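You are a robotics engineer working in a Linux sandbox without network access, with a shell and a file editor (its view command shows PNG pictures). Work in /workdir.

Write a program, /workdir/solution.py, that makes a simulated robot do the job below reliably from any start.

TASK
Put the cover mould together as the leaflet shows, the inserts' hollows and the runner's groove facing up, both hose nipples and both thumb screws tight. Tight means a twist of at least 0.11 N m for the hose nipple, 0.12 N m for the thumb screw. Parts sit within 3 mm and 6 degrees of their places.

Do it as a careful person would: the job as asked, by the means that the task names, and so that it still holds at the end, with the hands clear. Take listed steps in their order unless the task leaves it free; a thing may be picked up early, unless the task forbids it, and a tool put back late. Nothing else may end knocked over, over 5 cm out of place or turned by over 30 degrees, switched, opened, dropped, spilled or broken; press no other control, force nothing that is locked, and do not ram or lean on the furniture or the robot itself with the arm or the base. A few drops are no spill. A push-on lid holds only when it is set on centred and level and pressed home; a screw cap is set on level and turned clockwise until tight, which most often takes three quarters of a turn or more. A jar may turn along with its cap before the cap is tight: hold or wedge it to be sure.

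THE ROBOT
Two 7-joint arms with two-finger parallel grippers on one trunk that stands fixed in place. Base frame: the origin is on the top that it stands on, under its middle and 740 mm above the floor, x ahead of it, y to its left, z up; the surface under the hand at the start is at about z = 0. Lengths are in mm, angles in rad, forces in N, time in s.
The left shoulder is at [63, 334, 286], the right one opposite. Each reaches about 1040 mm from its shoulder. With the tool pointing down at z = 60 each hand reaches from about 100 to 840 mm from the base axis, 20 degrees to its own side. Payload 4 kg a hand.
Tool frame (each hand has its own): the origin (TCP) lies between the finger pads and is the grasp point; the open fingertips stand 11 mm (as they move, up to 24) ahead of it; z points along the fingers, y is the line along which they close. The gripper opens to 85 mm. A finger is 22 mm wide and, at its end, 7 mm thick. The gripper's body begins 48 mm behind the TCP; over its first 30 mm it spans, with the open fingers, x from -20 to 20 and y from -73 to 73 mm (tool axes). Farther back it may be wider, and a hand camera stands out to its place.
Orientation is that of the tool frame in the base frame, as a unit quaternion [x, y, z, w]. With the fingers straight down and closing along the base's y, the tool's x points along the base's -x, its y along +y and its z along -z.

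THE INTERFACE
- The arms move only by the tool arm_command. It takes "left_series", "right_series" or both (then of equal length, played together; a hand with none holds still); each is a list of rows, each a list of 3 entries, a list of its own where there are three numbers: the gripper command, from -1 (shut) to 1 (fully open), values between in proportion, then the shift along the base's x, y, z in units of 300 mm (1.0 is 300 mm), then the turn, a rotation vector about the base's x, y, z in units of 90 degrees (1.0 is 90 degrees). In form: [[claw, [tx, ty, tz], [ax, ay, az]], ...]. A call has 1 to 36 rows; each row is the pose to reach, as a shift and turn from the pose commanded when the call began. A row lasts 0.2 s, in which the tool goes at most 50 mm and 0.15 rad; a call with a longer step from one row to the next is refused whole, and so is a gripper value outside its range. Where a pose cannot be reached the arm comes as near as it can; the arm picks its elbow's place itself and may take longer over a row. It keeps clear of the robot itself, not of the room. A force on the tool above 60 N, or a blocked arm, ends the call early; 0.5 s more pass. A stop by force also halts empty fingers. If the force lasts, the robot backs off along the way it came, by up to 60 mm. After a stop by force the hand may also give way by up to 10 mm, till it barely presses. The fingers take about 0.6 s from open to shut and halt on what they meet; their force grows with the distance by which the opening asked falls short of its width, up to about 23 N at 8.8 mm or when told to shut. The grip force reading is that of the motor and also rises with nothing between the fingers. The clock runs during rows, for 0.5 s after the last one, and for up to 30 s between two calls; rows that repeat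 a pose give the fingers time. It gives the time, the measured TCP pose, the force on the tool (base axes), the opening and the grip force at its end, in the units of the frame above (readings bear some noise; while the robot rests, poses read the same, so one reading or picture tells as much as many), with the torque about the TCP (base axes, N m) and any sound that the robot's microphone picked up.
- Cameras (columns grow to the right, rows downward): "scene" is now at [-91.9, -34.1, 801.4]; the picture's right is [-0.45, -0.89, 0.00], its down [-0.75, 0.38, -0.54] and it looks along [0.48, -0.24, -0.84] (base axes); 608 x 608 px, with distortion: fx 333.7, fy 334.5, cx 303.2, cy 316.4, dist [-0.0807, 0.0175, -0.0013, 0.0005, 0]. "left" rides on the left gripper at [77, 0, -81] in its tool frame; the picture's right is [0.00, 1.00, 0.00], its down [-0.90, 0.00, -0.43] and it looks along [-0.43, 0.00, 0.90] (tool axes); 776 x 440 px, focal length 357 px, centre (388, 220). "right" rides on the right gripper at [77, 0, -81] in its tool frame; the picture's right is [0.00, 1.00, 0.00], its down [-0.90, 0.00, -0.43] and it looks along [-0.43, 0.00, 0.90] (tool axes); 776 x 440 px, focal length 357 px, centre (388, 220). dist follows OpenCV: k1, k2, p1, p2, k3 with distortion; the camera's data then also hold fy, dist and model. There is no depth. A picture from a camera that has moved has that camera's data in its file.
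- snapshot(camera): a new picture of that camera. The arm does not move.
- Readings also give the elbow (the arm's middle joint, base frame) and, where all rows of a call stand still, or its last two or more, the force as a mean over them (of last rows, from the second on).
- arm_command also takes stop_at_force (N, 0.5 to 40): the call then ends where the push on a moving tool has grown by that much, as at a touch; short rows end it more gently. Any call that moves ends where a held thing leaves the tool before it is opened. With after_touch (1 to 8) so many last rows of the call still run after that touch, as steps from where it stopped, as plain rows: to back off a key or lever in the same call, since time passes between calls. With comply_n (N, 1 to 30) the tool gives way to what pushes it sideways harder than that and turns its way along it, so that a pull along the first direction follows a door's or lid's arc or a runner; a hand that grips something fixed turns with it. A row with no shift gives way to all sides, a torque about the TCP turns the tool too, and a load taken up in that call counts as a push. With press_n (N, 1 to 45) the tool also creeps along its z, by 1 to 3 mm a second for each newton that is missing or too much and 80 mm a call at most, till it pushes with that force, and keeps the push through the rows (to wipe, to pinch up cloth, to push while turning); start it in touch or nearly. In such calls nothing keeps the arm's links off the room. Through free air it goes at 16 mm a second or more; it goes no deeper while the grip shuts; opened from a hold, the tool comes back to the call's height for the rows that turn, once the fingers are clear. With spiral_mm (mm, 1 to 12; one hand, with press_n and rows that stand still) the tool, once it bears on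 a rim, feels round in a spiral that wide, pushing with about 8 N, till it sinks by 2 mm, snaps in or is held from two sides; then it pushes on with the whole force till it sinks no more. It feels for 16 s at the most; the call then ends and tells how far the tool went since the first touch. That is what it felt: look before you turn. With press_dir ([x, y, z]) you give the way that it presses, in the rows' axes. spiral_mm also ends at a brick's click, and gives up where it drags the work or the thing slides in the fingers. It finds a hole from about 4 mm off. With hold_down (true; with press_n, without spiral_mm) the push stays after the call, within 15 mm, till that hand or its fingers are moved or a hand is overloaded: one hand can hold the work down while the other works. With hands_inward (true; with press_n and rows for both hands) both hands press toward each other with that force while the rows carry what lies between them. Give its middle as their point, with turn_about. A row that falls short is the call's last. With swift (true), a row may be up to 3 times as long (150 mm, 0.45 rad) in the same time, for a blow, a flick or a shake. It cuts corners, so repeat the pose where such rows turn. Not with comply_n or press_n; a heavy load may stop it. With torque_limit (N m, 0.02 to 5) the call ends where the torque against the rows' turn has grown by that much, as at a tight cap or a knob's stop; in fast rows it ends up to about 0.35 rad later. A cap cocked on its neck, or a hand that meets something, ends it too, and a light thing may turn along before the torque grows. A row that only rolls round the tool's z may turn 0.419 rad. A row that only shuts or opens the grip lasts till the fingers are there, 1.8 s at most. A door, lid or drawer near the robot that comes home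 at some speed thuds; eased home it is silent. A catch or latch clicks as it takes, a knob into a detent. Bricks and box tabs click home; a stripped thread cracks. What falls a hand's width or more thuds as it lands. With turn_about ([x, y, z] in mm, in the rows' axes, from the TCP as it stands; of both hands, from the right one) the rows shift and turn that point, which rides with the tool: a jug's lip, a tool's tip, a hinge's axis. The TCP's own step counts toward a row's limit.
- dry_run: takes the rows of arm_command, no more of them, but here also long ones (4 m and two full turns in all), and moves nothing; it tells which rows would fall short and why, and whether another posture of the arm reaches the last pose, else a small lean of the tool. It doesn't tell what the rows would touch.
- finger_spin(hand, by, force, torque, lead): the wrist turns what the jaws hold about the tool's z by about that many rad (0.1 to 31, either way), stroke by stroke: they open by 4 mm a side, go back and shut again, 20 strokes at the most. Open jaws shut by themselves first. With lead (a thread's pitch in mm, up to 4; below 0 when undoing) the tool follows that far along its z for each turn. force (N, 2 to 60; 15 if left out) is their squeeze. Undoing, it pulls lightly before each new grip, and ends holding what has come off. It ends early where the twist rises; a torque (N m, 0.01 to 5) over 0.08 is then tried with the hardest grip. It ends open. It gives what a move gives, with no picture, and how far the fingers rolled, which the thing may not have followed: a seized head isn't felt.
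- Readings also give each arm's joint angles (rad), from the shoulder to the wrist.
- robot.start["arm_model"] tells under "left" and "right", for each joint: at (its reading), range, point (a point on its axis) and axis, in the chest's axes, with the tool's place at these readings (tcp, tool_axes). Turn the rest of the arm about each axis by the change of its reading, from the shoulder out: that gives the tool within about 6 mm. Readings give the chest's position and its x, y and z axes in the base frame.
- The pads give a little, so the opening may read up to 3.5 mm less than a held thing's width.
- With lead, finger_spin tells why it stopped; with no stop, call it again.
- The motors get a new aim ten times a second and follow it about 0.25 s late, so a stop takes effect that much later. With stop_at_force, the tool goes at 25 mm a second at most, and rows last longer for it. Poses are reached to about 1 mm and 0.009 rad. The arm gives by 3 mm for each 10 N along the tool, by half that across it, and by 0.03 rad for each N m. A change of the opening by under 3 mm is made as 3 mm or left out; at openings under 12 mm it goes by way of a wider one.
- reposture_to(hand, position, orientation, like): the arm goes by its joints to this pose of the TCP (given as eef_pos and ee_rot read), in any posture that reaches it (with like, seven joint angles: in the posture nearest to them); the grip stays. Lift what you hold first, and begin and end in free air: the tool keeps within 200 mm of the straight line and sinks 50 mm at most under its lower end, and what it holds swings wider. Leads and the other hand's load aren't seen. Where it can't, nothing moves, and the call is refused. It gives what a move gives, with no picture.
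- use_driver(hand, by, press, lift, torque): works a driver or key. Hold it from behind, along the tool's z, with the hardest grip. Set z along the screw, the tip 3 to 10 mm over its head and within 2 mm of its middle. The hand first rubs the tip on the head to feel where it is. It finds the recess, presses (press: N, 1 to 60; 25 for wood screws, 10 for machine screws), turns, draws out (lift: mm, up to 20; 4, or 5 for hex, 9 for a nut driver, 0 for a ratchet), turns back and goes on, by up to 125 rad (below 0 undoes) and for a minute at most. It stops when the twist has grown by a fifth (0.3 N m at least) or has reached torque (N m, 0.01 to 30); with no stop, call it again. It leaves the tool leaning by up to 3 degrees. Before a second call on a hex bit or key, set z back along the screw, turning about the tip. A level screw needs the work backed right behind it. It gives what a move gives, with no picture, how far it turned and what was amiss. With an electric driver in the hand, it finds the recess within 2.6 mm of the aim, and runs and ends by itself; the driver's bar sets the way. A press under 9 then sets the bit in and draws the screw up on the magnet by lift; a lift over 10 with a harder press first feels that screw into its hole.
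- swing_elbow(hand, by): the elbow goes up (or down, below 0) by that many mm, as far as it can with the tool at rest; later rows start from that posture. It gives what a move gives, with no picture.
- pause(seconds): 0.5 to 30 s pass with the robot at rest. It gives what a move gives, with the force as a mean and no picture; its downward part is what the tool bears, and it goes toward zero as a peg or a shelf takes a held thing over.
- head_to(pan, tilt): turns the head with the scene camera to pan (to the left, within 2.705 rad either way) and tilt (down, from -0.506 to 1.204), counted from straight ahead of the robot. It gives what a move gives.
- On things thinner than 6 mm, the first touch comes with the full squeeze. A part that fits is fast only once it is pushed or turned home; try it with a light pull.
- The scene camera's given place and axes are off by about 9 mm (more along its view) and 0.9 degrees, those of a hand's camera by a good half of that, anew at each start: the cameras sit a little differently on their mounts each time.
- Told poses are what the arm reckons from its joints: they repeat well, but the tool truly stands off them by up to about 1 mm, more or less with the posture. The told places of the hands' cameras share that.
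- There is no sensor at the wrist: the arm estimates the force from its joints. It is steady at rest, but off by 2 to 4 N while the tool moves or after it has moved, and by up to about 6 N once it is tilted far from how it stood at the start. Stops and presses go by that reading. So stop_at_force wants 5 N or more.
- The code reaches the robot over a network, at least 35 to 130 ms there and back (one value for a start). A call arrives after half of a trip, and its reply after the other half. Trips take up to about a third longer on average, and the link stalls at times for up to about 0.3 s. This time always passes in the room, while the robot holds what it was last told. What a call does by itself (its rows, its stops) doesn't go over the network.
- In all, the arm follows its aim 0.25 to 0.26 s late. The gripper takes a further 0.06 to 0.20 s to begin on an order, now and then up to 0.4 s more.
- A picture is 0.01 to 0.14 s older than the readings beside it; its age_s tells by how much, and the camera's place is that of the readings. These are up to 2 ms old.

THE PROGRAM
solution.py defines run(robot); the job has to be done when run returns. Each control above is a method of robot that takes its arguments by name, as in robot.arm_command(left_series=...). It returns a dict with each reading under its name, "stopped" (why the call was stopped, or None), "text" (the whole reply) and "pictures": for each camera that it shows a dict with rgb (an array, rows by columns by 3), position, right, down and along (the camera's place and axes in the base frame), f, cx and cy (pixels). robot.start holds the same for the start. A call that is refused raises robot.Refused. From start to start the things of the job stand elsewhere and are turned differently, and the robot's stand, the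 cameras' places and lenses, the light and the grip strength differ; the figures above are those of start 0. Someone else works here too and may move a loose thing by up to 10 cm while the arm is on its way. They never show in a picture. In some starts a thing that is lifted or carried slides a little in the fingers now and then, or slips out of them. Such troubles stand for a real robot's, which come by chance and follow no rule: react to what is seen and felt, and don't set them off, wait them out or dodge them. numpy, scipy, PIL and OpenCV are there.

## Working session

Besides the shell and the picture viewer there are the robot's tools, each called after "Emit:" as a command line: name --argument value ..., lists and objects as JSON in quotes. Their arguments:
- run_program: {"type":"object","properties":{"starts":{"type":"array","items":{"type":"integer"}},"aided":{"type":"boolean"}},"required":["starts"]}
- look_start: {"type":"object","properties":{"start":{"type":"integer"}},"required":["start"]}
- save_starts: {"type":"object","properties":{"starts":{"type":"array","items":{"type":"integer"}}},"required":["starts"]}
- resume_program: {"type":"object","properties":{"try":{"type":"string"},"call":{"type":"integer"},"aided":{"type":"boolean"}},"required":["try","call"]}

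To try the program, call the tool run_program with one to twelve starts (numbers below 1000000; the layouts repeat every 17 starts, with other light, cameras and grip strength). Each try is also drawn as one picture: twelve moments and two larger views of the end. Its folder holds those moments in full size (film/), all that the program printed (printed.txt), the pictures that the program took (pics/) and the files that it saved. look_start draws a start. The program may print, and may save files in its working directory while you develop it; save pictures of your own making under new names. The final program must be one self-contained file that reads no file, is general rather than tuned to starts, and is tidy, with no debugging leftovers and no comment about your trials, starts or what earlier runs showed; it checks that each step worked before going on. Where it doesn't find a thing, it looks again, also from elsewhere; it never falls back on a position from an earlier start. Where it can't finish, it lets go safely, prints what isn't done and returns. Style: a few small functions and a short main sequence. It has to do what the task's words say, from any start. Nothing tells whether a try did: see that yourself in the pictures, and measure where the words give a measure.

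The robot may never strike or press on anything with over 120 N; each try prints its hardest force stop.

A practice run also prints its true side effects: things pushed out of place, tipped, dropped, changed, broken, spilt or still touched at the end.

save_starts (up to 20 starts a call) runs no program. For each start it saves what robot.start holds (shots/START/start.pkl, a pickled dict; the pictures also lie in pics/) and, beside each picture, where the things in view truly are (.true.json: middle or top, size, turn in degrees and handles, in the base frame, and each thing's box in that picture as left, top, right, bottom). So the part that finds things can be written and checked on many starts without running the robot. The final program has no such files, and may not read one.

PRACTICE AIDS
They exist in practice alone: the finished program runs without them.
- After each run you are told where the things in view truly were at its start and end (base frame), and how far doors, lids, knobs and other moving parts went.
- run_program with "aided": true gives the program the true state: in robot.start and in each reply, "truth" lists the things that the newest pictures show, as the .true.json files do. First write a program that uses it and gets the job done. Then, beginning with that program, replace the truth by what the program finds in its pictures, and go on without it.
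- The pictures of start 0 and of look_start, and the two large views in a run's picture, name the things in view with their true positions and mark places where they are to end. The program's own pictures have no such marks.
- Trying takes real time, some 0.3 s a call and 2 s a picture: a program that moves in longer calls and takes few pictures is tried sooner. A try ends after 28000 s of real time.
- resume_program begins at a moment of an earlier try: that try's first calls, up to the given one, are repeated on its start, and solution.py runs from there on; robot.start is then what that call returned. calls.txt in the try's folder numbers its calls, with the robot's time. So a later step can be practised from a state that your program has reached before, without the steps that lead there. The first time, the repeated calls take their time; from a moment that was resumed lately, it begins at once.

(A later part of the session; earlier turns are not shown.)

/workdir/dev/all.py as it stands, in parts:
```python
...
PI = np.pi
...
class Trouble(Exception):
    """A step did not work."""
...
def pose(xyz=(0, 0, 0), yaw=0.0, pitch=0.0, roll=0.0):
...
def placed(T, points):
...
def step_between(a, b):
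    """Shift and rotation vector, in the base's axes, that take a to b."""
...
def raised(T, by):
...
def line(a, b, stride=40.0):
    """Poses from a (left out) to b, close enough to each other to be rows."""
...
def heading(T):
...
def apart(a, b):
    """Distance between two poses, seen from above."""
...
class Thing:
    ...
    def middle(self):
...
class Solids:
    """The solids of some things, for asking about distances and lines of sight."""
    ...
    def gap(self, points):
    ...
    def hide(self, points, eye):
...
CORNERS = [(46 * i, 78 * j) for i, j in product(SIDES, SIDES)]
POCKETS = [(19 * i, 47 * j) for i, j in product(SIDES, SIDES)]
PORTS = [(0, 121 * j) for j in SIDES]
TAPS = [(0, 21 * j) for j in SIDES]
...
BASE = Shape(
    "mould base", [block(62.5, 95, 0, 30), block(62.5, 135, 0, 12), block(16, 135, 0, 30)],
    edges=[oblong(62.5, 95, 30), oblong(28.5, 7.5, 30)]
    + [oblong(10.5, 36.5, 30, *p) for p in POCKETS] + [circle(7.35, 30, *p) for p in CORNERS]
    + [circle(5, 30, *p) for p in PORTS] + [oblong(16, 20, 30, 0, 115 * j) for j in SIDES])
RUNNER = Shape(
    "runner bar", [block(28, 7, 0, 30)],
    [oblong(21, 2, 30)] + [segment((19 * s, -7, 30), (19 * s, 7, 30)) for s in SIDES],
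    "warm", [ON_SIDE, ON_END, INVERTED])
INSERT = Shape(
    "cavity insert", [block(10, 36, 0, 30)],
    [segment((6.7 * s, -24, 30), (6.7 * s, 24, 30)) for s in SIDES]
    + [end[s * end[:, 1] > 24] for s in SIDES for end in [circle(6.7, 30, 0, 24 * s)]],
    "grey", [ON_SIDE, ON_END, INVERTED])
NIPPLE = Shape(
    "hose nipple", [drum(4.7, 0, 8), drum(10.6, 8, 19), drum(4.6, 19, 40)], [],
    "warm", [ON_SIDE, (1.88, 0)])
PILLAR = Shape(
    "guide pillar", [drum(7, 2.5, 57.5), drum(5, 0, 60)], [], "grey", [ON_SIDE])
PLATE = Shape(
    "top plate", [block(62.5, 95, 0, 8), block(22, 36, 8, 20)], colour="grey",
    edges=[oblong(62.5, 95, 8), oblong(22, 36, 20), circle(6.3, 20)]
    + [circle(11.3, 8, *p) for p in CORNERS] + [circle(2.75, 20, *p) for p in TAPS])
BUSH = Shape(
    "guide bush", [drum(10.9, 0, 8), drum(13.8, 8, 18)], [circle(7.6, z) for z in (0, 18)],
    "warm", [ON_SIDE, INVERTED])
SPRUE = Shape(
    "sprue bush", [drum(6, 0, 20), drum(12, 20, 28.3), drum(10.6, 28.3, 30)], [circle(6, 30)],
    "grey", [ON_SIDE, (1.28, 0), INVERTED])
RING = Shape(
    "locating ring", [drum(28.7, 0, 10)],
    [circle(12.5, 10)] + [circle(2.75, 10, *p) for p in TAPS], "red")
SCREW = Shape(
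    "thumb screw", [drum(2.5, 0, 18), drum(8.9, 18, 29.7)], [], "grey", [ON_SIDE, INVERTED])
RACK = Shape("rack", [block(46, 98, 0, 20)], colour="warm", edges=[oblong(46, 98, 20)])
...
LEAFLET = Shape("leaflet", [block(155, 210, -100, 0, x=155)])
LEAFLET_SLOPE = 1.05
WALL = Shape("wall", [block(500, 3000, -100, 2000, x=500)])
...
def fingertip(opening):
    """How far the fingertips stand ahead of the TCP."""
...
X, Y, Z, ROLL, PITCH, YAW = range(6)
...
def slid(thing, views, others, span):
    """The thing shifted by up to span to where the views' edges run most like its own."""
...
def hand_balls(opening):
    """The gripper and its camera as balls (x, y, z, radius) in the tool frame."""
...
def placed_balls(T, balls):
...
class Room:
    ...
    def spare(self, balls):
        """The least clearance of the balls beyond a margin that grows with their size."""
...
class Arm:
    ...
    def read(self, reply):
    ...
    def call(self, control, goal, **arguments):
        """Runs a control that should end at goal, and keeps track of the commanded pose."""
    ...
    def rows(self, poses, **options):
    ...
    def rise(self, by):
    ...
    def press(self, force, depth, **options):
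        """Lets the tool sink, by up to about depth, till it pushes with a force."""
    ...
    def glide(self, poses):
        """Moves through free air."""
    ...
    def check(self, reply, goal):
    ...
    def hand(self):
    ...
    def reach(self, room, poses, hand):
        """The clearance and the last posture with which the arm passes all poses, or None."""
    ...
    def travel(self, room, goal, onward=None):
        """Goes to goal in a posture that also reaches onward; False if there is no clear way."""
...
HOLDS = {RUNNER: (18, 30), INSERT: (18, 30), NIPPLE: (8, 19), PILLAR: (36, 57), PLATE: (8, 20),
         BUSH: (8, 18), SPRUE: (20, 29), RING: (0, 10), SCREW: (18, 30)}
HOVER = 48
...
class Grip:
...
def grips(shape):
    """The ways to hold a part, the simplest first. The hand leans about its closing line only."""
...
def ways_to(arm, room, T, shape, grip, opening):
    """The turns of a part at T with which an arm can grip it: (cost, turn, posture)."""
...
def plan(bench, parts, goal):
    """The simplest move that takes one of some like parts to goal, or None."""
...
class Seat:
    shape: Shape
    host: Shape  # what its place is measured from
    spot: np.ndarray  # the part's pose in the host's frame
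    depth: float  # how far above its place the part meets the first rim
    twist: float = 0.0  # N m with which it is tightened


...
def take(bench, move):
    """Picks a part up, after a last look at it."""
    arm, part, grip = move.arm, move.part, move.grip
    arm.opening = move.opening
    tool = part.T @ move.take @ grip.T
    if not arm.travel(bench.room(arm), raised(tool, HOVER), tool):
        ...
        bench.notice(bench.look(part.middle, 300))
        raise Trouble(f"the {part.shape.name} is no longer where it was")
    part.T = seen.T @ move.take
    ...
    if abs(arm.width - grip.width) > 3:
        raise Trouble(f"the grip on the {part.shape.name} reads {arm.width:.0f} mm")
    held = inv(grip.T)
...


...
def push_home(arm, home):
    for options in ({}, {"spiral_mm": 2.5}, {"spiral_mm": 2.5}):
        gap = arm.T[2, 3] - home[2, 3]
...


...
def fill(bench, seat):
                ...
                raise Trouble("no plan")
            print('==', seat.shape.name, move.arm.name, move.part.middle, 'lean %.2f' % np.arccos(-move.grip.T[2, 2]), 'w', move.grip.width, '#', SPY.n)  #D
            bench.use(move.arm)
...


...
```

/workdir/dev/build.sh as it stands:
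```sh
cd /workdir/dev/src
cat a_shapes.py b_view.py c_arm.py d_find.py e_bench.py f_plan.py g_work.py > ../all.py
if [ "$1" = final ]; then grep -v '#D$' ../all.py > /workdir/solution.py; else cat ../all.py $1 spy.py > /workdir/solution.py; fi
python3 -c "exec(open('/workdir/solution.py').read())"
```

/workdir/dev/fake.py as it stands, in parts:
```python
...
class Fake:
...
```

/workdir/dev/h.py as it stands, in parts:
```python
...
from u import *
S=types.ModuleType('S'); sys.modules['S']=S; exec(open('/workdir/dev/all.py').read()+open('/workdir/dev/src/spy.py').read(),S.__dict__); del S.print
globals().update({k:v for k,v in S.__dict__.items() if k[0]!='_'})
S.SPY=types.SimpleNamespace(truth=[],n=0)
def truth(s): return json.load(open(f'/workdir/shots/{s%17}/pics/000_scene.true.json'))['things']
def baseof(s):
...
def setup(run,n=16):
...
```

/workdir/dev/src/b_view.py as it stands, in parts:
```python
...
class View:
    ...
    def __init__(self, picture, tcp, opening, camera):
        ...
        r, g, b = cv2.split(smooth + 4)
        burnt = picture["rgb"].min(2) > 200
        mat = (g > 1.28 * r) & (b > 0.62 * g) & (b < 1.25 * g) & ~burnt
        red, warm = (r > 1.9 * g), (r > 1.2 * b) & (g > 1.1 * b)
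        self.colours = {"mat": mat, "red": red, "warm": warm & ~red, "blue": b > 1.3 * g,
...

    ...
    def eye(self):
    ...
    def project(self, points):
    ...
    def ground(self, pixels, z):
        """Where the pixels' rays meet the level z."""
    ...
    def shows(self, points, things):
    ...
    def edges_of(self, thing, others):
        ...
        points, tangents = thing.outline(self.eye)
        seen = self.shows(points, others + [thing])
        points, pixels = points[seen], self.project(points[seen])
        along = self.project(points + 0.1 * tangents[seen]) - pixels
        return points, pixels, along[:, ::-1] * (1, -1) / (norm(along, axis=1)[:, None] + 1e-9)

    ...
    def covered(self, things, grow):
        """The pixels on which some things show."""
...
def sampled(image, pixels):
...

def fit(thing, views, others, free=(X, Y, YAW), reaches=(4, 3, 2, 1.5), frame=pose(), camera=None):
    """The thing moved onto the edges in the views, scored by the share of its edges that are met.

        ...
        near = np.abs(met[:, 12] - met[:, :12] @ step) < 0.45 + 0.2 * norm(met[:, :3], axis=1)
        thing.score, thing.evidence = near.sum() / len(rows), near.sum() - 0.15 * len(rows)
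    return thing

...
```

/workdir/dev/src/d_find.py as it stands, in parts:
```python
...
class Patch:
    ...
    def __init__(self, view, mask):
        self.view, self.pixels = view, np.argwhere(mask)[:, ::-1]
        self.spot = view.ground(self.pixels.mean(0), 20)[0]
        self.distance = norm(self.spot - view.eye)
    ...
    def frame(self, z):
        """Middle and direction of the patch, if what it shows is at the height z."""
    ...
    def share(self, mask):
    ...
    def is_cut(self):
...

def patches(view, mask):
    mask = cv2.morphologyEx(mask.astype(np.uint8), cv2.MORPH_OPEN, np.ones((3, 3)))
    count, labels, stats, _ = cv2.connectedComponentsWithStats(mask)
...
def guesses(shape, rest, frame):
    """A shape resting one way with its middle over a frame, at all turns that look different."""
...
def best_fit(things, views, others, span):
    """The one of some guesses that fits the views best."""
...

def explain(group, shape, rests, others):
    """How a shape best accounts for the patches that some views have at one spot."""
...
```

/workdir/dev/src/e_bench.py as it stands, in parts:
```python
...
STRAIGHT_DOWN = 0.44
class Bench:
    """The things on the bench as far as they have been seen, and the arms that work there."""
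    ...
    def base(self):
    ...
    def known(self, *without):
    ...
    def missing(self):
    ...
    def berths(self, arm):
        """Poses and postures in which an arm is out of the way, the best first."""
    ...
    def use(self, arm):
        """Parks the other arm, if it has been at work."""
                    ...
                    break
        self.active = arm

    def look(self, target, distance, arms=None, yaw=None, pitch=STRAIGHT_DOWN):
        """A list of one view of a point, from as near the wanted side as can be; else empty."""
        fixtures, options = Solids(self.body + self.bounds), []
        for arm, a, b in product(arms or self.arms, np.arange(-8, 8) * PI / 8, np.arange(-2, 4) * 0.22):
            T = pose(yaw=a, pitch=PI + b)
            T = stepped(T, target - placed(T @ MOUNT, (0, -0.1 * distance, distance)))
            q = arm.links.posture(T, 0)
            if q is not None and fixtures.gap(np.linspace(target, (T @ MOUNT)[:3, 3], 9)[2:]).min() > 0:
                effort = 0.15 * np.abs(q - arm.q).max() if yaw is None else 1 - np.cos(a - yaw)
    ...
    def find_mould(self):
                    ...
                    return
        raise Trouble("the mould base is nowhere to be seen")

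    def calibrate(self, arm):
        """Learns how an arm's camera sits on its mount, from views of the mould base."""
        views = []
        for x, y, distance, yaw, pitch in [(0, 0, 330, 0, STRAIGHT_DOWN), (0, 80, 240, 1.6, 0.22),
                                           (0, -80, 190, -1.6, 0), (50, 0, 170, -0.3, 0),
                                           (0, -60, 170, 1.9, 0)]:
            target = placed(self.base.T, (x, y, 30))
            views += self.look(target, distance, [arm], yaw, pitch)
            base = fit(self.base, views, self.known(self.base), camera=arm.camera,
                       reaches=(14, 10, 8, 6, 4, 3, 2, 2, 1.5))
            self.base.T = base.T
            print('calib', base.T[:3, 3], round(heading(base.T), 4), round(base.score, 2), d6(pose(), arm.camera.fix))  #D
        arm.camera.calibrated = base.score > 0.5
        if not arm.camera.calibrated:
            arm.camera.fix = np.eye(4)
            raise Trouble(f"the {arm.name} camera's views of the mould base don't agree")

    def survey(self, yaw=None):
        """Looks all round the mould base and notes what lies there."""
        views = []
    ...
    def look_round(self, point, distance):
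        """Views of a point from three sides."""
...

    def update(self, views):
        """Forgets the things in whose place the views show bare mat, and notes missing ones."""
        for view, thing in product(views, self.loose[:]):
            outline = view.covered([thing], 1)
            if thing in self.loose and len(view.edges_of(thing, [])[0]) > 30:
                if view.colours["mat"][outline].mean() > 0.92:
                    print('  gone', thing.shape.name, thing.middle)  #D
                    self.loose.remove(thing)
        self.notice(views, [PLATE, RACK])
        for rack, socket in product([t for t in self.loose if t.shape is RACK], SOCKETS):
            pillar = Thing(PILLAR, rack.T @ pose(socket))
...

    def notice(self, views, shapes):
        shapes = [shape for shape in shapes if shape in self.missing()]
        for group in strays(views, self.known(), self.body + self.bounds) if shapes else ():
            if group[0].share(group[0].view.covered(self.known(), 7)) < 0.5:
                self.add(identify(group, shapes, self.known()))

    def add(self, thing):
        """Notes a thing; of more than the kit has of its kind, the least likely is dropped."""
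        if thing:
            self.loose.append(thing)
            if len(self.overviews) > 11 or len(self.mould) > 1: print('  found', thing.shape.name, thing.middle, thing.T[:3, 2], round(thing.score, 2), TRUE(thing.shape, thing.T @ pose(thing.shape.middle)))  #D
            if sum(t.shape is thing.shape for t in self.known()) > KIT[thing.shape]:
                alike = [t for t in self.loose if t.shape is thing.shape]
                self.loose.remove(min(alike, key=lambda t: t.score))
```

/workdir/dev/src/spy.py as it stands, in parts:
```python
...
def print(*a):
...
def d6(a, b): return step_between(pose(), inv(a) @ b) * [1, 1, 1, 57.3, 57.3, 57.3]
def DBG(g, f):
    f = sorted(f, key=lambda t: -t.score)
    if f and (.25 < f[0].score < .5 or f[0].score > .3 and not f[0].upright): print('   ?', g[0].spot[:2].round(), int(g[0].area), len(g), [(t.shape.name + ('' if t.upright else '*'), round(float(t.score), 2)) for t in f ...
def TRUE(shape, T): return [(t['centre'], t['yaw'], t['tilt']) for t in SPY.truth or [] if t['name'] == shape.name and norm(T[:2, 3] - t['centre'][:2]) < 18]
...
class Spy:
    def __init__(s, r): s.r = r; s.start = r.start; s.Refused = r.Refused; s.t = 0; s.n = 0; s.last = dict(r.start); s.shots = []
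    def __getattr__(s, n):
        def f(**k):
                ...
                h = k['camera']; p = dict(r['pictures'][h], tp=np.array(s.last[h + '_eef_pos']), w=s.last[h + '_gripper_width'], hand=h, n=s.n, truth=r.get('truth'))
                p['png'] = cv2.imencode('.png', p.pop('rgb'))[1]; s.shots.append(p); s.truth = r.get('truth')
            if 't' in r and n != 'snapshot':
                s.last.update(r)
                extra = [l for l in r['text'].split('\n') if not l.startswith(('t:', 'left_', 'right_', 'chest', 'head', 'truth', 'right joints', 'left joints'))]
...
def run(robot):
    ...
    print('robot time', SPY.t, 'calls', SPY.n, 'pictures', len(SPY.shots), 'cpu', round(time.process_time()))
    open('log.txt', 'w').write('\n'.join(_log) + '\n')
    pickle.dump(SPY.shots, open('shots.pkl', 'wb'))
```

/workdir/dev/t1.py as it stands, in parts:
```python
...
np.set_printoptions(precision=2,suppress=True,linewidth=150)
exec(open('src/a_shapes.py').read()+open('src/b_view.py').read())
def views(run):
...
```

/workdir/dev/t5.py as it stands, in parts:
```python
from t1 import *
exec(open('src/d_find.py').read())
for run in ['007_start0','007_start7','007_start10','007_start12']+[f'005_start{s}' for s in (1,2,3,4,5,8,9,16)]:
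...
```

View /workdir/view/m.png

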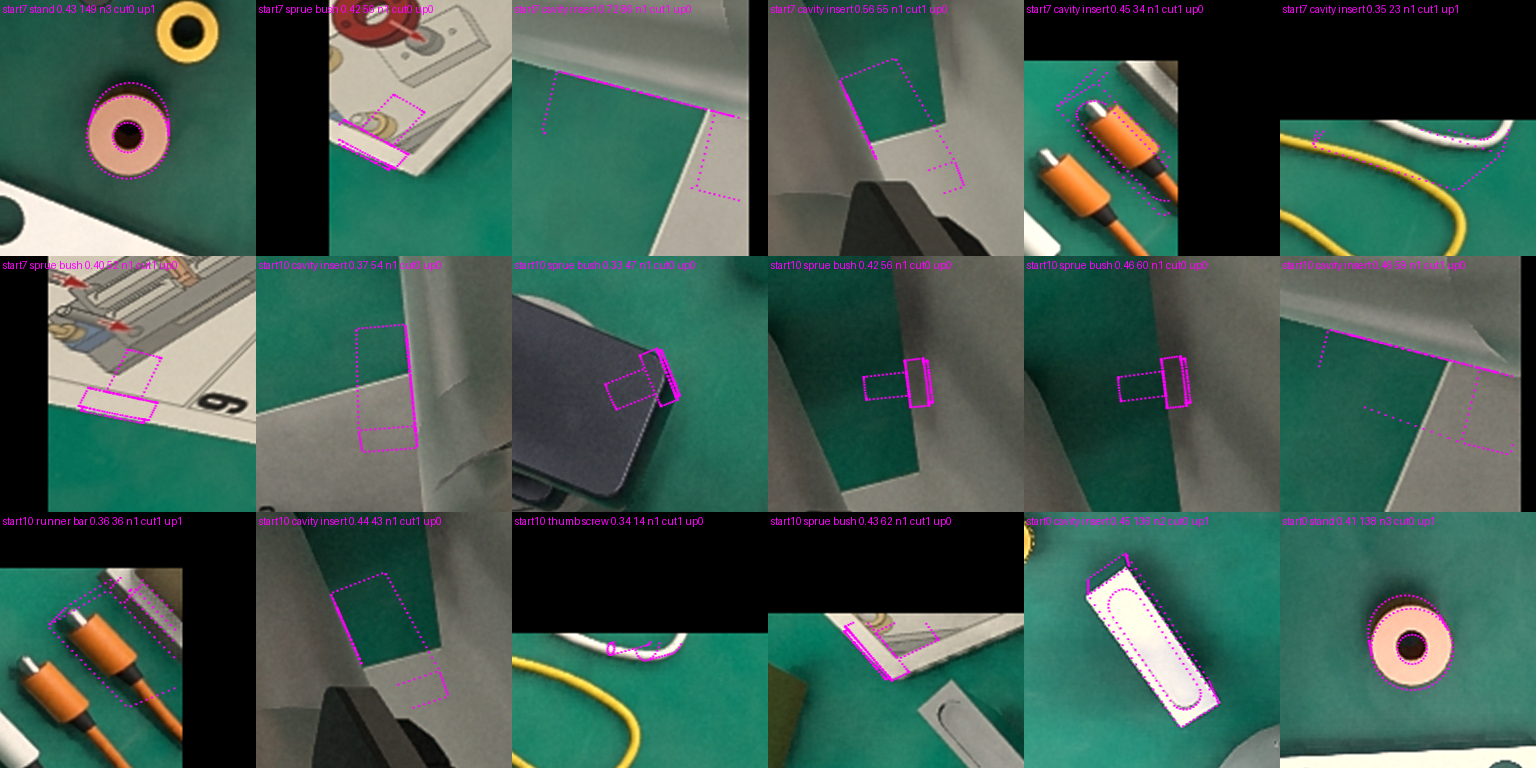

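```bash
cd /workdir/dev; cp -r src src_v1; python3 - <<'E'
import re
p='src/b_view.py'; s=open(p).read()
s=s.replace('''        burnt = picture["rgb"].min(2) > 200
''','''        burnt = picture["rgb"].min(2) > 200
        self.glare = cv2.erode((picture["rgb"].min(2) > 225).astype(np.uint8), np.ones((5, 5)))
''')
s=s.replace('''        seen = self.shows(points, others + [thing])
''','''        seen = self.shows(points, others + [thing])
        seen &= sampled(self.glare, self.project(points)[None])[0] == 0
''')
s=s.replace('''        thing.score, thing.evidence = near.sum() / len(rows), near.sum() - 0.15 * len(rows)
''','''        thing.score = variety(met[near]) / (variety(rows) + 2)
        thing.evidence = max(variety(met[near]) - 0.15 * variety(rows), 0)
''')
s=s.replace('''def fit(thing''','''def variety(rows):
    """A count of edge points in which those that all run one way are worth nothing."""
    ways = rows[:, :2] / (norm(rows[:, :2], axis=1)[:, None] + 1e-9)
    return 2 * np.sqrt(abs(np.linalg.det(ways.T @ ways)))


def fit(thing''')
open(p,'w').write(s)
p='src/d_find.py'; s=open(p).read()
s=s[:s.index('def explain(')]
s=s.replace('''def patches(view, mask):
    mask = cv2.morphologyEx(mask.astype(np.uint8), cv2.MORPH_OPEN, np.ones((3, 3)))''','''def patches(view, mask, thinnest=3):
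    mask = cv2.morphologyEx(mask.astype(np.uint8), cv2.MORPH_OPEN, np.ones((thinnest, thinnest)))''')
s=s.replace('''        self.spot = view''','''        self.border = (cv2.dilate(mask.astype(np.uint8), np.ones((7, 7))) > mask).nonzero()
        self.spot = view''')
s+='''def merit(thing):
    return thing.score * thing.evidence ** 0.5 * (1.3 if thing.upright else 1)


def explain(patch, shape, rest, views, others):
    """How a shape that rests one way best accounts for a patch."""
    top = placed(rest, shape.hull[:, :3])[:, 2].max()
    thing = best_fit(guesses(shape, rest, patch.frame(0.75 * top)), views, others, 15)
    thing.score *= min(1.15 * patch.share(patch.view.covered([thing], 5)), 1)
    thing.score *= Solids(others).gap(placed(thing.T, shape.hull[:, :3])).min() > -4
    return thing


def identify(patch, shapes, views, others, upright):
    """The thing that a patch shows, as the nearest views see it; or None."""
    views = [v for v in views if v is patch.view or v.shows(patch.spot[None], others)[0]]
    views = sorted(views, key=lambda v: (v is not patch.view, norm(v.eye - patch.spot)))[:3]
    found = [explain(patch, shape, rest, views, others)
             for shape in shapes for rest in shape.rests[:1 if upright else None]
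             if 0.15 < patch.area / shape.radius ** 2 < 4.5
             and patch.share(patch.view.colours[shape.colour]) > 0.3]
    DBG(patch, found)  #D
    least = 0.6 if upright else 0.33
    return max((t for t in found if t.score > least and t.evidence > 20), key=merit, default=None)


def strays(views, known, fixtures):
    """The patches on the mat that no known thing explains, the best seen first."""
    solids, found = Solids(fixtures), []
    for view in views:
        pixels = np.dstack(np.meshgrid(*(np.arange(1.5, n, 4) for n in view.size)))
        floor = view.ground(pixels.reshape(-1, 2), 1)
        off = solids.hide(floor, view.eye) | (norm(floor - view.eye, axis=1) > 1.7 * view.eye[2])
        off = np.kron(off.reshape(pixels.shape[:2]), np.ones((4, 4), bool))
        unknown = ~(view.colours["mat"] | view.covered(known + view.fingers, 7))
        found += [patch for thinnest in (3, 7) for patch in patches(view, unknown & ~off, thinnest)
                  if unknown[patch.border].mean() < 0.4]
    return sorted(found, key=lambda patch: patch.distance + 300 * patch.is_cut())
'''
open(p,'w').write(s)
p='src/e_bench.py'; s=open(p).read()
a=s.index('    def notice('); b=s.index('    def add(')
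s=s[:a]+'''    def notice(self, views, shapes):
        """Notes the things on the mat: first those that plainly stand upright, then the rest."""
        found = strays(views, self.known(), self.body + self.bounds)
        for upright in (True, False):
            wanted, tried = [shape for shape in shapes if shape in self.missing()], []
            for patch in found if wanted else ():
                if (sum(norm(patch.spot - spot) < 20 for spot in tried) < 3
                        and patch.share(patch.view.covered(self.known(), 7)) < 0.5):
                    tried.append(patch.spot)
                    self.add(identify(patch, wanted, views, self.known() + self.bounds, upright))

'''+s[b:]
open(p,'w').write(s)
p='src/spy.py'; s=open(p).read()
s=s.replace("g[0].spot[:2].round(), int(g[0].area), len(g),","g.spot[:2].round(), int(g.area),")
open(p,'w').write(s)
E
cat > t6.py <<'E'
from h import *
S.DBG=lambda *a:0
for run in sys.argv[1:]:
    b,V,_=setup(run,20); V=[v for v in V[6:] if v.eye[2]>230][-10:]; t=time.time(); b.update(V)
    print(run,len(V),[s.name for s in b.missing()],'low',[(t.shape.name+('' if t.upright else '*'),round(float(t.score),2),round(t.evidence)) for t in b.loose if t.score<.55 or not t.upright],'off',[(x['name'],x['centre']) for x in truth(int(run.split('start')[1])) if not any(t.shape.name==x['name'] and norm(t.middle-x['centre'])<4 for t in b.known())],round(time.time()-t))
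E
sh build.sh; export OMP_NUM_THREADS=1; (python3 t6.py 008_start7 008_start10 005_start0 005_start1 005_start5 005_start2 & python3 t6.py 007_start0 007_start12 005_start8 005_start9 005_start4; wait)
```

```text
008_start7 9 [] low [('stand', 0.42, 108)] off [] 20
008_start10 9 [] low [('stand', 0.46, 125)] off [] 21
005_start0 4 ['top plate', 'rack', 'stand', 'hose nipple', 'guide pillar', 'guide bush', 'locating ring', 'thumb screw'] low [('guide bush', 0.34, 26), ('sprue bush*', 0.46, 42), ('guide bush*', 0.53, 34)] off [('guide pillar', [310.0, -413.0, 34.0]), ('guide pillar', [310.0, -463.0, 34.0]), ('guide pillar', [310.0, -513.0, 34.0]), ('guide pillar', [310.0, -563.0, 34.0]), ('top plate', [452.0, -202.0, 10.0]), ('guide bush', [398.0, -454.0, 9.0]), ('guide bush', [428.0, -544.0, 9.0]), ('guide bush', [504.0, -449.0, 9.0]), ('sprue bush', [224.0, -514.0, 15.0]), ('locating ring', [528.0, -567.0, 5.0]), ('hose nipple', [168.0, -608.0, 20.0])] 34
005_start1 4 ['top plate', 'rack', 'stand', 'hose nipple', 'guide pillar', 'locating ring'] low [('thumb screw*', 0.45, 33), ('guide bush*', 0.45, 41), ('guide bush*', 0.4, 30), ('guide bush*', 0.53, 24)] off [('guide pillar', [310.0, -213.0, 34.0]), ('guide pillar', [310.0, -263.0, 34.0]), ('guide pillar', [310.0, -313.0, 34.0]), ('guide pillar', [310.0, -363.0, 34.0]), ('top plate', [459.0, 4.0, 10.0]), ('guide bush', [145.0, -309.0, 9.0]), ('guide bush', [556.0, -326.0, 9.0]), ('guide bush', [380.0, -311.0, 9.0]), ('locating ring', [483.0, -317.0, 5.0])] 24
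005_start5 4 ['top plate', 'stand', 'hose nipple', 'guide pillar', 'guide bush', 'locating ring'] low [('hose nipple*', 0.34, 58), ('guide pillar*', 0.46, 54), ('thumb screw*', 0.67, 57), ('thumb screw*', 0.5, 33)] off [('guide pillar', [310.0, -313.0, 34.0]), ('guide pillar', [310.0, -363.0, 34.0]), ('guide pillar', [310.0, -413.0, 34.0]), ('guide pillar', [310.0, -463.0, 34.0]), ('top plate', [460.0, -90.0, 10.0]), ('guide bush', [371.0, -489.0, 9.0]), ('guide bush', [406.0, -293.0, 9.0]), ('locating ring', [409.0, -391.0, 5.0]), ('hose nipple', [522.0, -425.0, 20.0])] 30
005_start2 4 ['top plate', 'rack', 'stand', 'hose nipple', 'guide pillar', 'guide bush', 'sprue bush', 'locating ring', 'thumb screw'] low [('cavity insert', 0.44, 116), ('cavity insert', 0.38, 76), ('cavity insert', 0.39, 130), ('cavity insert', 0.38, 120), ('runner bar', 0.45, 98), ('hose nipple*', 0.35, 31), ('thumb screw*', 0.36, 23), ('guide bush*', 0.38, 32), ('guide bush*', 0.34, 21)] off [('guide pillar', [310.0, -213.0, 34.0]), ('guide pillar', [310.0, -263.0, 34.0]), ('guide pillar', [310.0, -313.0, 34.0]), ('guide pillar', [310.0, -363.0, 34.0]), ('top plate', [464.0, -2.0, 10.0]), ('guide bush', [429.0, -258.0, 9.0]), ('guide bush', [64.0, -256.0, 9.0]), ('guide bush', [396.0, -154.0, 9.0]), ('sprue bush', [377.0, -395.0, 15.0]), ('locating ring', [461.0, -345.0, 5.0])] 55
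007_start0 9 [] low [('stand', 0.43, 116), ('hose nipple', 0.47, 71)] off [] 33
007_start12 8 ['top plate', 'stand'] low [('cavity insert*', 0.6, 26)] off [('cavity insert', [265.0, 106.0, 15.0]), ('top plate', [460.0, -190.0, 10.0])] 57
005_start8 4 ['rack', 'stand', 'hose nipple', 'guide pillar', 'guide bush', 'locating ring'] low [('cavity insert', 0.4, 108), ('cavity insert', 0.36, 87), ('runner bar', 0.51, 118), ('cavity insert', 0.43, 87), ('sprue bush', 0.51, 196), ('thumb screw*', 0.4, 45), ('guide pillar*', 0.68, 32)] off [('guide pillar', [310.0, -513.0, 34.0]), ('guide pillar', [310.0, -563.0, 34.0]), ('guide pillar', [310.0, -613.0, 34.0]), ('guide pillar', [310.0, -663.0, 34.0]), ('guide bush', [135.0, -646.0, 9.0]), ('guide bush', [368.0, -508.0, 9.0]), ('locating ring', [448.0, -523.0, 5.0]), ('hose nipple', [440.0, -633.0, 20.0]), ('hose nipple', [497.0, -534.0, 20.0])] 74
005_start9 4 ['top plate', 'rack', 'stand', 'guide pillar', 'guide bush', 'sprue bush', 'locating ring', 'thumb screw'] low [('cavity insert', 0.53, 50), ('cavity insert', 0.45, 99), ('cavity insert', 0.54, 105), ('thumb screw*', 0.37, 44), ('hose nipple*', 0.36, 66), ('hose nipple*', 0.56, 29)] off [('guide pillar', [310.0, -213.0, 34.0]), ('guide pillar', [310.0, -263.0, 34.0]), ('guide pillar', [310.0, -313.0, 34.0]), ('guide pillar', [310.0, -363.0, 34.0]), ('top plate', [456.0, -1.0, 10.0]), ('guide bush', [436.0, -284.0, 9.0]), ('guide bush', [528.0, -301.0, 9.0]), ('guide bush', [393.0, -217.0, 9.0]), ('sprue bush', [541.0, -353.0, 15.0]), ('locating ring', [469.0, -207.0, 5.0])] 43
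005_start4 4 ['hose nipple', 'guide pillar', 'guide bush', 'locating ring', 'thumb screw'] low [('cavity insert', 0.53, 97)] off [('guide pillar', [260.0, -813.0, 34.0]), ('guide pillar', [260.0, -863.0, 34.0]), ('guide bush', [35.0, -842.0, 9.0]), ('guide bush', [449.0, -819.0, 9.0]), ('guide bush', [528.0, -901.0, 9.0]), ('locating ring', [419.0, -743.0, 5.0])] 24
```

```bash
cd /workdir/runs; grep -h -A1 "finger_spin" 008_start7/log.txt 008_start10/log.txt | cut -c1-420 | head -30; grep -h -B3 -A3 "left the tool" 008_start10/log.txt | cut -c1-300; ls 008_start10; tail -30 008_start10/printed.txt | cut -c1-400
```

```text
   #183 finger_spin {'hand': 'right', 'by': 31, 'force': 15, 'torque': 0.16, 'lead': 1.25} 71.2s ['fingers rolled: 16.93', 'strokes: 6']
  spun [0.02 0.5 2.6 ] [ 0.5 0.2 -3.1] [-0.1 0.21 -0.16] 32.8 []
   #185 finger_spin {'hand': 'right', 'by': 31, 'force': 15, 'torque': 0.16, 'lead': 1.25} 24.2s ['fingers rolled: 1.658', 'strokes: 3', 'stopped: the twist at the wrist rose to the torque asked for']
  spun [0.72 0.3 3.1 ] [-1. 0.1 -0.7] [ 0 -0.1 -0.12] 32.8 []
--
   #213 finger_spin {'hand': 'right', 'by': 31, 'force': 15, 'torque': 0.16, 'lead': 1.25} 70.7s ['fingers rolled: 16.93', 'strokes: 6']
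  spun [-0.15 -0.43 2.4 ] [0.9 0.3 1.7] [-0.09 0.25 -0.11] 33.7 []
   #215 finger_spin {'hand': 'right', 'by': 31, 'force': 15, 'torque': 0.16, 'lead': 1.25} 24.3s ['fingers rolled: 1.676', 'strokes: 3', 'stopped: the twist at the wrist rose to the torque asked for']
  spun [-0.15 -0.53 2. ] [0.5 0.1 1.3] [-0.08 0.01 0.04] 32.8 []
--
   #451 finger_spin {'hand': 'right', 'by': 31, 'force': 15, 'torque': 0.17, 'lead': 1.25} 38.8s ['fingers rolled: 4.346', 'strokes: 4', 'stopped: the grip shut on nothing']
  spun [-11.51 -2.96 14.11] [0.9 0.9 2.6] [-0.2 0.55 -0.17] 0.0 []
== hose nipple right [ 443.91 -271.89 20. ] lean 0.00 w 21.2 # 39
  pre [ 0.8 0.07 0 0 0 0 ] 0.49
  hand [ 0.24 -0.16 0 ] 0.59 [ 1.74 -0.17 -2.42 -1.56] 0.68 w 22.0 []
   #45 arm_command {} 1.4s ['the held thing left the tool']
TROUBLE the held thing left the tool
== hose nipple right [185.74 9.8 20. ] lean 0.00 w 21.2 # 47
  pre [-0.19 0.05 0 0 0 0 ] 0.62
  hand [-0.4 -0.25 0 ] 0.59 [ 1.12 -0.23 -2.44 -1.16] 0.65 w 21.6 []
--
== sprue bush right [124.67 11.9 15. ] lean 0.00 w 24 # 249
  pre [-0.81 -1.2 0 0 0 0 ] 0.59
  hand [-0.09 -0.28 -0.01] 0.64 [-0.83 -0.27 0.69 -0.88] 0.64 w 23.9 [(([ 0.74, 0.07, 0 ]), 1)]
   #255 arm_command {} 1.2s ['the held thing left the tool']
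TROUBLE the held thing left the tool
   ? [394. 391.] 3716 1 [('rack', 0.32), ('top plate', 0.13)]
   ? [319. 264.] 2141 3 [('cavity insert', 0.41), ('guide pillar*', 0.23)]
   ? [ 454. -147.] 1275 3 [('stand', 0.44), ('runner bar*', 0.21), ('hose nipple*', 0.15)]
calls.txt
film
film.png
log.txt
pics
printed.txt
shots.pkl
solution.py
```

```bash
cd /workdir/dev; python3 - <<'E'
p='src/d_find.py'; s=open(p).read()
s=s.replace('''    views = [v for v in views if v is patch.view or v.shows(patch.spot[None], others)[0]]
    views = sorted(views, key=lambda v: (v is not patch.view, norm(v.eye - patch.spot)))[:3]
''','''    views = [patch.view] + [v for v in showing(views, patch.spot, others) if v is not patch.view][:2]
''')
s=s.replace('''def identify(''','''def showing(views, point, others):
    """The three nearest views that show a point."""
    views = [v for v in views if norm(v.eye - point) < 450 and v.shows(point[None], others)[0]]
    return sorted(views, key=lambda view: norm(view.eye - point))[:3]


def identify(''')
open(p,'w').write(s)

p='src/e_bench.py'; s=open(p).read()
s=s.replace('''        self.active = arm

''','''        self.active = arm
        if self.mould and not arm.camera.calibrated:
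            self.calibrate(arm)

    def approach(self, arm, tool, height):
        """Brings an arm's tool to some height above a pose."""
        if not arm.travel(self.room(arm), raised(tool, height), tool):
            raise Trouble(f"the {arm.name} arm has no clear way")

''')
a=s.index('    def calibrate('); b=s.index('    def survey(')
s=s[:a]+'''    def calibrate(self, arm):
        """Learns how an arm's camera sits on its mount, from views of the mould."""
        mark = [thing for thing in self.mould if thing.shape in (BASE, PLATE)][-1]
        views, seen, arm.camera.calibrated = [], mark, True
        for x, y, distance, yaw, pitch in [(0, 0, 330, 0, STRAIGHT_DOWN), (0, 80, 240, 1.6, 0.22),
                                           (0, -80, 190, -1.6, 0), (50, 0, 170, -0.3, 0),
                                           (0, -60, 170, 1.9, 0)]:
            target = placed(seen.T, (x, y, mark.shape.height))
            views += self.look(target, distance, [arm], yaw, pitch)
            seen = fit(seen, views, self.known(mark), camera=arm.camera,
                       reaches=(14, 10, 8, 6, 4, 3, 2, 2, 1.5))
        print('calib', arm.name, len(views), seen.T[:3, 3], round(heading(seen.T), 4), round(seen.score, 2), d6(pose(), arm.camera.fix))  #D
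        if seen.score < 0.5:
            arm.camera.fix, arm.camera.calibrated = np.eye(4), False
            raise Trouble(f"the {arm.name} camera's views of the mould don't agree")
        if len(self.mould) == 1:
            mark.T = seen.T

'''+s[b:]
a=s.index('    def update('); b=s.index('        self.notice(views, [PLATE, RACK])')
s=s[:a]+'''    def update(self, views):
        """Forgets the things that are no longer in their places, and notes missing ones."""
        for thing in self.loose[:]:
            near = showing(views, thing.middle, self.known(thing) + self.body + self.bounds)
            if sum(300 / norm(view.eye - thing.middle) for view in near) > 1.2:
                seen = fit(thing, near, self.known(thing))
                if seen.score < 0.2:
                    print('  gone', thing.shape.name, thing.middle, round(seen.score, 2), len(near), TRUE(thing.shape, thing.T @ pose(thing.shape.middle)))  #D
                    self.loose.remove(thing)
'''+s[b:]
s=s.replace("min(alike, key=lambda t: t.score)","min(alike, key=merit)")
open(p,'w').write(s)
E
cat > src/g_work.py <<'E'


# ---------------------------------------------------------------- handling

@dataclass(eq=False)
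class Seat:
    shape: Shape
    host: Shape  # what its place is measured from
    spot: np.ndarray  # the part's pose in the host's frame
    depth: float  # how far above its place the part meets the first rim
    pitch: float = 0.0  # of its thread


SEATS = (
    [Seat(RUNNER, BASE, pose((0, 0, 12)), 18)]
    + [Seat(INSERT, BASE, pose((*p, 12)), 18) for p in POCKETS]
    + [Seat(NIPPLE, BASE, pose((*p, 22)), 8, 1.25) for p in PORTS]
    + [Seat(PILLAR, BASE, pose((*p, 12)), 18) for p in CORNERS]
    + [Seat(PLATE, BASE, pose((0, 0, 42)), 30)]
    + [Seat(BUSH, PLATE, pose((*p, 0)), 30) for p in CORNERS]
    + [Seat(SPRUE, PLATE, pose(), 20), Seat(RING, PLATE, pose((0, 0, 20)), 10)]
    + [Seat(SCREW, RING, pose((*p, -8)), 18, 0.8) for p in TAPS])
LEAD_IN = 4.5  # how far above its place a threaded part stands before it is turned
TIGHT = 0.2  # N m


def host_of(bench, seat):
    return next(thing for thing in bench.mould if thing.shape is seat.host)


def take(bench, move):
    """Picks a part up, after a last look at it and its neighbours."""
    arm, part, grip = move.arm, move.part, move.grip
    bench.use(arm)
    arm.opening = move.opening
    bench.approach(arm, part.T @ move.take @ grip.T, HOVER)
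    view = arm.view()
    seen = best_fit([part], [view], bench.known(part), 8)
    print('  pre', d6(part.T, seen.T), round(seen.score, 2))  #D
    if seen.score < 0.33:
        bench.loose.remove(part)
        raise Trouble(f"the {part.shape.name} is no longer where it was")
    part.T = seen.T @ move.take
    tool = part.T @ grip.T
    bench.update([view])
    if bench.room(arm, part).spare(placed_balls(tool, arm.hand())) < -1.5:
        raise Trouble(f"something is in the way at the {part.shape.name}")
    arm.check(arm.rows(line(arm.aim, tool, 10) + [tool], stop_at_force=8), tool)
    arm.grip(0)
    bench.loose = bench.loose and [thing for thing in bench.loose if thing is not part]
    if abs(arm.width - grip.width) > 3:
        raise Trouble(f"the grip on the {part.shape.name} reads {arm.width:.0f} mm")
    held = inv(grip.T)
    held[[0, 2], 3] = (inv(arm.T) @ part.T)[[0, 2], 3]
    arm.held = Thing(part.shape, held)
    arm.rise(HOVER)


def in_hand(arm, view, others):
    """The held part as a view shows it; it may have slid between the pads."""
    held = Thing(arm.held.shape, view.tool @ arm.held.T)
    firm = fit(held, [view], others, frame=view.tool)
    pads = view.tool @ pose((0, 0, fingertip(arm.width) - 5))
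    tried = [Thing(held.shape, pads @ pose((0, 0, z), pitch=a) @ inv(pads) @ held.T)
             for z, a in product((0, 3, 6, 9), np.arange(-8, 9) * 0.08)]
    tried = sorted((slid(t, [view], others, 4) for t in tried), key=lambda t: -t.score)
    loose = max((fit(t, [view], others, (X, Y, Z, PITCH), (6, 4, 3, 2, 2, 1.5), view.tool)
                 for t in tried[:4]), key=lambda t: t.score)
    print('  hand', *[(step_between(arm.held.T @ pose(held.shape.middle), inv(view.tool) @ g.T @ pose(held.shape.middle)) * [1, 1, 1, 57.3, 57.3, 57.3], round(float(g.score), 2)) for g in (firm, loose)], arm.width, [(placed(inv(view.tool), c) - placed(arm.held.T, held.shape.middle), t) for c, y, t in TRUE(held.shape, held.T)])  #D
    if firm.score > max(0.33, 0.75 * loose.score) and norm(firm.middle - held.middle) < 1.8:
        return firm
    if loose.score < 0.33:
        raise Trouble(f"the {held.shape.name} can't be made out in the fingers")
    print('  SLID')  #D
    arm.held.T = inv(view.tool) @ loose.T
    return loose


def host_in(view, bench, seat, *hiding):
    """The pose of a seat's host as a view shows it, or as it is known if the view shows too little."""
    host = host_of(bench, seat)
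    seen = best_fit([host], [view], bench.known(host) + list(hiding), 3)
    print('  host', d6(host.T, seen.T)[[0, 1, 5]], round(seen.score, 2), round(seen.evidence))  #D
    return seen.T if seen.score > 0.4 and seen.evidence > 15 else host.T


def push_home(arm, home, feel):
    """Presses the held part down, feeling round for the hole where it bears on a rim."""
    for force, options in [(8, {})] + [(15, {"spiral_mm": 2.5})] * 2 * feel:
        arm.press(force, arm.T[2, 3] - home[2, 3], **options)
        print('  pressed', options, step_between(home, arm.T) * [1, 1, 1, 57, 57, 57], arm.force, arm.width)  #D
        if arm.T[2, 3] - home[2, 3] < 1.5:
            return True
    return False


def let_go(arm):
    arm.grip(arm.width + 8)
    arm.held = None
    arm.rise(HOVER)


def put(bench, move, seat):
    """Carries the held part to its seat, aims by one picture of both, and pushes it in."""
    arm, spot = move.arm, inv(host_of(bench, seat).T) @ move.goal
    home = move.goal @ inv(arm.held.T)
    bench.approach(arm, home, seat.depth + 12)
    for _ in range(3):
        view = arm.view()
        part = in_hand(arm, view, [])
        home = host_in(view, bench, seat, part) @ spot @ inv(part.T) @ view.tool
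        if norm(step_between(arm.aim, home)[3:]) > 0.06:
            bench.approach(arm, home, seat.depth + 12)
            continue
        above = raised(home, seat.depth + 2)
        arm.glide(line(arm.aim, above, 5) + [above])
        if push_home(arm, raised(home, max(move.grip.short, LEAD_IN * (seat.pitch > 0))), seat.shape is not PLATE):
            return let_go(arm)
        arm.glide(line(arm.aim, raised(home, seat.depth + 12), 5))
    raise Trouble(f"the {seat.shape.name} doesn't go in")


def seated(bench, seat, view, height):
    """The part as a view shows it about some height above its place."""
    place = host_in(view, bench, seat) @ raised(seat.spot, height)
    seen = best_fit([Thing(seat.shape, place)], [view], bench.known(), 3)
    print('  seat', d6(place, seen.T)[[0, 1, 5]], round(seen.score, 2), TRUE(seat.shape, place))  #D
    if seen.score < 0.3 or apart(place, seen.T) > 2.5:
        raise Trouble(f"the {seat.shape.name} doesn't sit in its place")
    return seen


def free_spots(bench, shape):
    """Spots on the mat with room all round, the best first."""
    things = Solids(bench.known() + bench.body[1:] + bench.bounds)
    grid = np.array(list(product(range(-200, 161, 20), range(-340, 301, 20), [15])))
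    spots = placed(bench.base.T, grid)
    room = np.minimum(things.gap(spots) - shape.radius, 50)
    found = []
    for k in np.argsort(0.05 * norm(grid, axis=1) - room):
        T = pose((*spots[k, :2], 0))
        if room[k] > 5 and all(apart(T, other) > 90 for other in found):
            found.append(T)
    return found


def set_down(bench, arm, goals):
    """Sets the held part on the mat, at the first of some poses that the arm can reach."""
    shape, grip = arm.held.shape, Grip(0, arm.width, inv(arm.held.T), 0)
    for goal in goals:
        ways = ways_to(arm, bench.room(arm), goal, shape, grip, arm.width + 8)
        for _, twist, _ in sorted(ways, key=lambda way: way[0])[:2]:
            tool = goal @ twist @ grip.T
            if arm.travel(bench.room(arm), raised(tool, 25), tool):
                arm.rows(line(arm.aim, raised(tool, -2), 4), stop_at_force=5)
                return let_go(arm)
    raise Trouble(f"there is no place to set the {shape.name} down")


def turning_pose(bench, shape, place):
    """The arm and its pose, as upright as can be, in which it can roll round a threaded part."""
    width = grips(shape)[0].width
    for lean, arm in product(np.arange(0, 0.25, 0.03), sorted(bench.arms, key=lambda a: a is not bench.active)):
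        point = placed(place, (0, 0, HOLDS[shape][0] + 5 + 15 * lean))
        x, y, _ = point - arm.links.shoulder
        frame, room, ways = pose(point, np.arctan2(y, x), lean), bench.room(arm), []
        for yaw in np.arange(0, 2 * PI, PI / 8):
            tool = frame @ pose(yaw=yaw, pitch=PI) @ pose((0, 0, 4 - fingertip(width)))
            rolled = [tool @ pose(yaw=a) for a in (-1.5, -0.75, 0.75, 1.5, 0)]
            way = arm.reach(room, [raised(tool, HOVER)] + rolled, hand_balls(width + 12))
            if way:
                ways.append((abs(way[1][2]) + abs(way[1][6]), tool))
        if ways:
            return arm, min(ways, key=lambda way: way[0])[1]
    raise Trouble(f"neither hand can turn the {shape.name}")


def tighten(bench, seat):
    """Turns a part that stands in its thread till it is down and takes the tightening twist."""
    place = host_of(bench, seat).T @ seat.spot
    arm, tool = turning_pose(bench, seat.shape, place)
    print('  turning', arm.name, 'lean %.2f' % np.arccos(-tool[2, 2]))  #D
    bench.use(arm)
    width, tight = grips(seat.shape)[0].width, False
    for _ in range(7):
        arm.opening = width + 12
        bench.approach(arm, tool, HOVER)
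        view = arm.view()
        home = host_in(view, bench, seat) @ seat.spot
        part = max((fit(Thing(seat.shape, raised(home, z)), [view], bench.known(), [Z])
                    for z in (0, 2, 4, 6)), key=lambda t: t.score)
        height = part.T[2, 3] - home[2, 3]
        print('  height %.1f %.2f' % (height, part.score), TRUE(seat.shape, home))  #D
        if tight and height < 2.5:
            return seated(bench, seat, view, height)
        seated(bench, seat, view, np.clip(height, 0, LEAD_IN))
        aim = raised(home @ inv(place) @ tool, np.clip(height - 1, 0, 3))
        arm.check(arm.rows(line(arm.aim, aim, 10) + [aim], stop_at_force=8), aim)
        reply = arm.call("finger_spin", aim, hand=arm.name, by=16, force=15, torque=TIGHT, lead=seat.pitch)
        print('  spun', step_between(aim, arm.T)[:3], arm.q)  #D
        tight = "twist" in (reply["stopped"] or "")
        arm.grip(width + 12)
        arm.rise(HOVER)
    raise Trouble(f"the {seat.shape.name} doesn't get tight")


def locate(bench, shape):
    """The loose parts of a shape; where none is known, the bench is searched again."""
    for yaw in (None, 1.6, -1.6):
        if not any(thing.shape is shape for thing in bench.loose):
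            print('  survey for', shape.name, [(t['centre'], t['tilt']) for t in SPY.seen.get(shape.name, [])])  #D
            bench.survey(yaw)
    parts = [thing for thing in bench.loose if thing.shape is shape]
    if not parts:
        raise Trouble(f"no {shape.name} is to be seen")
    return parts


def fill(bench, seat):
    """Takes a part to a seat and checks that it sits there."""
    move = plan(bench, locate(bench, seat.shape), host_of(bench, seat).T @ seat.spot)
    if not move:
        raise Trouble(f"the {seat.shape.name} can't be taken to its place as it lies")
    print('==', seat.shape.name, move.arm.name, move.part.middle, 'lean %.2f' % np.arccos(-move.grip.T[2, 2]), 'w', move.grip.width, '#', SPY.n)  #D
    take(bench, move)
    put(bench, move, seat)
    part = tighten(bench, seat) if seat.pitch else seated(bench, seat, move.arm.view(), 0)
    bench.mould.append(part)


def recover(bench):
    """Frees the hand after a step that went wrong, and looks at what lies there now."""
    arm = bench.active
    points = [(*arm.T[:2, 3], 10)]
    if arm.held and arm.width > 3:
        shape = arm.held.shape
        set_down(bench, arm, [spot @ pose(yaw=k * PI / 4) @ rest for rest in shape.rests[:2]
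                              for spot in free_spots(bench, shape) for k in range(8)])
        points.append((*arm.T[:2, 3], 10))
    else:
        let_go(arm)
    arm.opening = 85
    for point in points:
        bench.update(bench.look_round(np.array(point), 240))


def persist(bench, step, *arguments):
    """Tries a step a few times over; tells whether it worked."""
    for attempt in range(5):
        try:
            if attempt:
                recover(bench)
            step(bench, *arguments)
            return True
        except Trouble as trouble:
            print("TROUBLE", trouble, bench.active.T[:3, 3], bench.active.width, '#', SPY.n)
            if 'to be seen' in str(trouble): break  #D
    return False


def get_ready(bench):
    bench.find_mould()
    bench.use(min(bench.arms, key=lambda arm: norm(arm.links.shoulder - bench.base.middle)))
    bench.survey()
    print('missing', [s.name for s in bench.missing()], [(t.shape.name, t.middle.round(), round(float(t.score), 2)) for t in bench.loose if t.score < .45 or not t.upright], '#', SPY.n)  #D


def run(robot):
    robot.head_to(pan=2.5, tilt=0)  #D
    bench = Bench(robot)
    persist(bench, get_ready)
    for seat in SEATS:
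        if not persist(bench, fill, seat):
            print("NOT DONE", seat.shape.name)
E
python3 - <<'E'
p='/workdir/dev/src/spy.py'; s=open(p).read()
s=s.replace("s.shots = []","s.shots = []; s.seen = {}; s.truth = []")
s=s.replace("s.truth = r.get('truth')\n","s.truth = r.get('truth')\n                for t in s.truth or []: s.seen[t['name']] = [u for u in s.truth if u['name'] == t['name']]\n")
s=s.replace("    open('log.txt'","    builtins.print('; '.join(l[:70] for l in _log if l.startswith(('NOT DONE', 'robot time'))))\n    open('log.txt'")
open(p,'w').write(s)
p='/workdir/dev/h.py'; s=open(p).read()
s=s.replace("truth=[],n=0","truth=[],n=0,seen={}")
open(p,'w').write(s)
E
sh build.sh; cat > t8.py <<'E'
from h import *
for s in (0,1,3,4,5,6,8,16):
    b=Bench(Fake(s,S)); B=baseof(s).T; b.mould=[baseof(s)]; b.active=b.arms[0]
    b.bounds=[Thing(LEAFLET,B@pose((237,0,0),pitch=-LEAFLET_SLOPE)),Thing(WALL,B@pose((0,-416,0),yaw=-PI/2)),Thing(WALL,B@pose((436,0,0)))]
    L=b.arms[1]; L.q=b.berths(L)[0][1]; out=[]; t=time.time()
    for sh,p in [(NIPPLE,(*q,22)) for q in PORTS]+[(SCREW,(*q,54)) for q in TAPS]:
        try:
            arm,T=turning_pose(b,sh,B@pose(p)); out.append((arm.name,round(float(np.arccos(-T[2,2])),2),arm.reach(b.room(arm),[T],hand_balls(30))[1][[2,6]]))
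        except Trouble as e: out.append(e)
    print(s,out,[(x[:2,3]-B[:2,3]) for x in free_spots(b,SCREW)[:2]],round(time.time()-t,1))
E
python3 t8.py
```

```text
0 [('right', 0.03, array([-0., -0.])), ('right', 0.0, array([-0.,  0.])), ('right', 0.0, array([-0.,  0.])), ('right', 0.0, array([-0.,  0.]))] [array([140.,   0.]), array([-140.,    0.])] 0.5
1 [('right', 0.0, array([-0., -0.])), ('left', 0.0, array([0., 0.])), ('left', 0.0, array([0.  , 0.39])), ('left', 0.0, array([0., 0.]))] [array([140.,   0.]), array([-140.,    0.])] 0.5
3 [('right', 0.0, array([-0.,  0.])), ('left', 0.0, array([ 0.  , -0.79])), ('right', 0.06, array([-0.,  0.])), ('right', 0.15, array([-0.,  0.]))] [array([140.,   0.]), array([-140.,    0.])] 1.0
4 [('right', 0.0, array([-0., -0.])), ('right', 0.15, array([-0., -0.])), ('right', 0.0, array([-0., -0.])), ('right', 0.0, array([-0., -0.]))] [array([140.,   0.]), array([-140.,    0.])] 0.9
5 [('right', 0.0, array([-0.,  0.])), ('right', 0.0, array([-0.,  0.])), ('right', 0.0, array([-0.,  0.])), ('right', 0.0, array([-0.,  0.]))] [array([140.,   0.]), array([-140.,    0.])] 0.4
6 [('right', 0.0, array([-0.,  0.])), ('right', 0.03, array([-0.,  0.])), ('right', 0.0, array([-0.,  0.])), ('right', 0.0, array([-0.,  0.]))] [array([140.,   0.]), array([-140.,    0.])] 0.5
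8 [('right', 0.0, array([-0.,  0.])), ('right', 0.0, array([-0.,  0.])), ('right', 0.0, array([-0.,  0.])), ('right', 0.0, array([-0.,  0.]))] [array([140.,   0.]), array([-140.,   60.])] 0.3
16 [('left', 0.0, array([ 0., -0.])), ('right', 0.0, array([-0., -0.])), ('right', 0.0, array([-0., -0.])), ('right', 0.0, array([-0., -0.]))] [array([140.,   0.]), array([-140.,    0.])] 0.4
```

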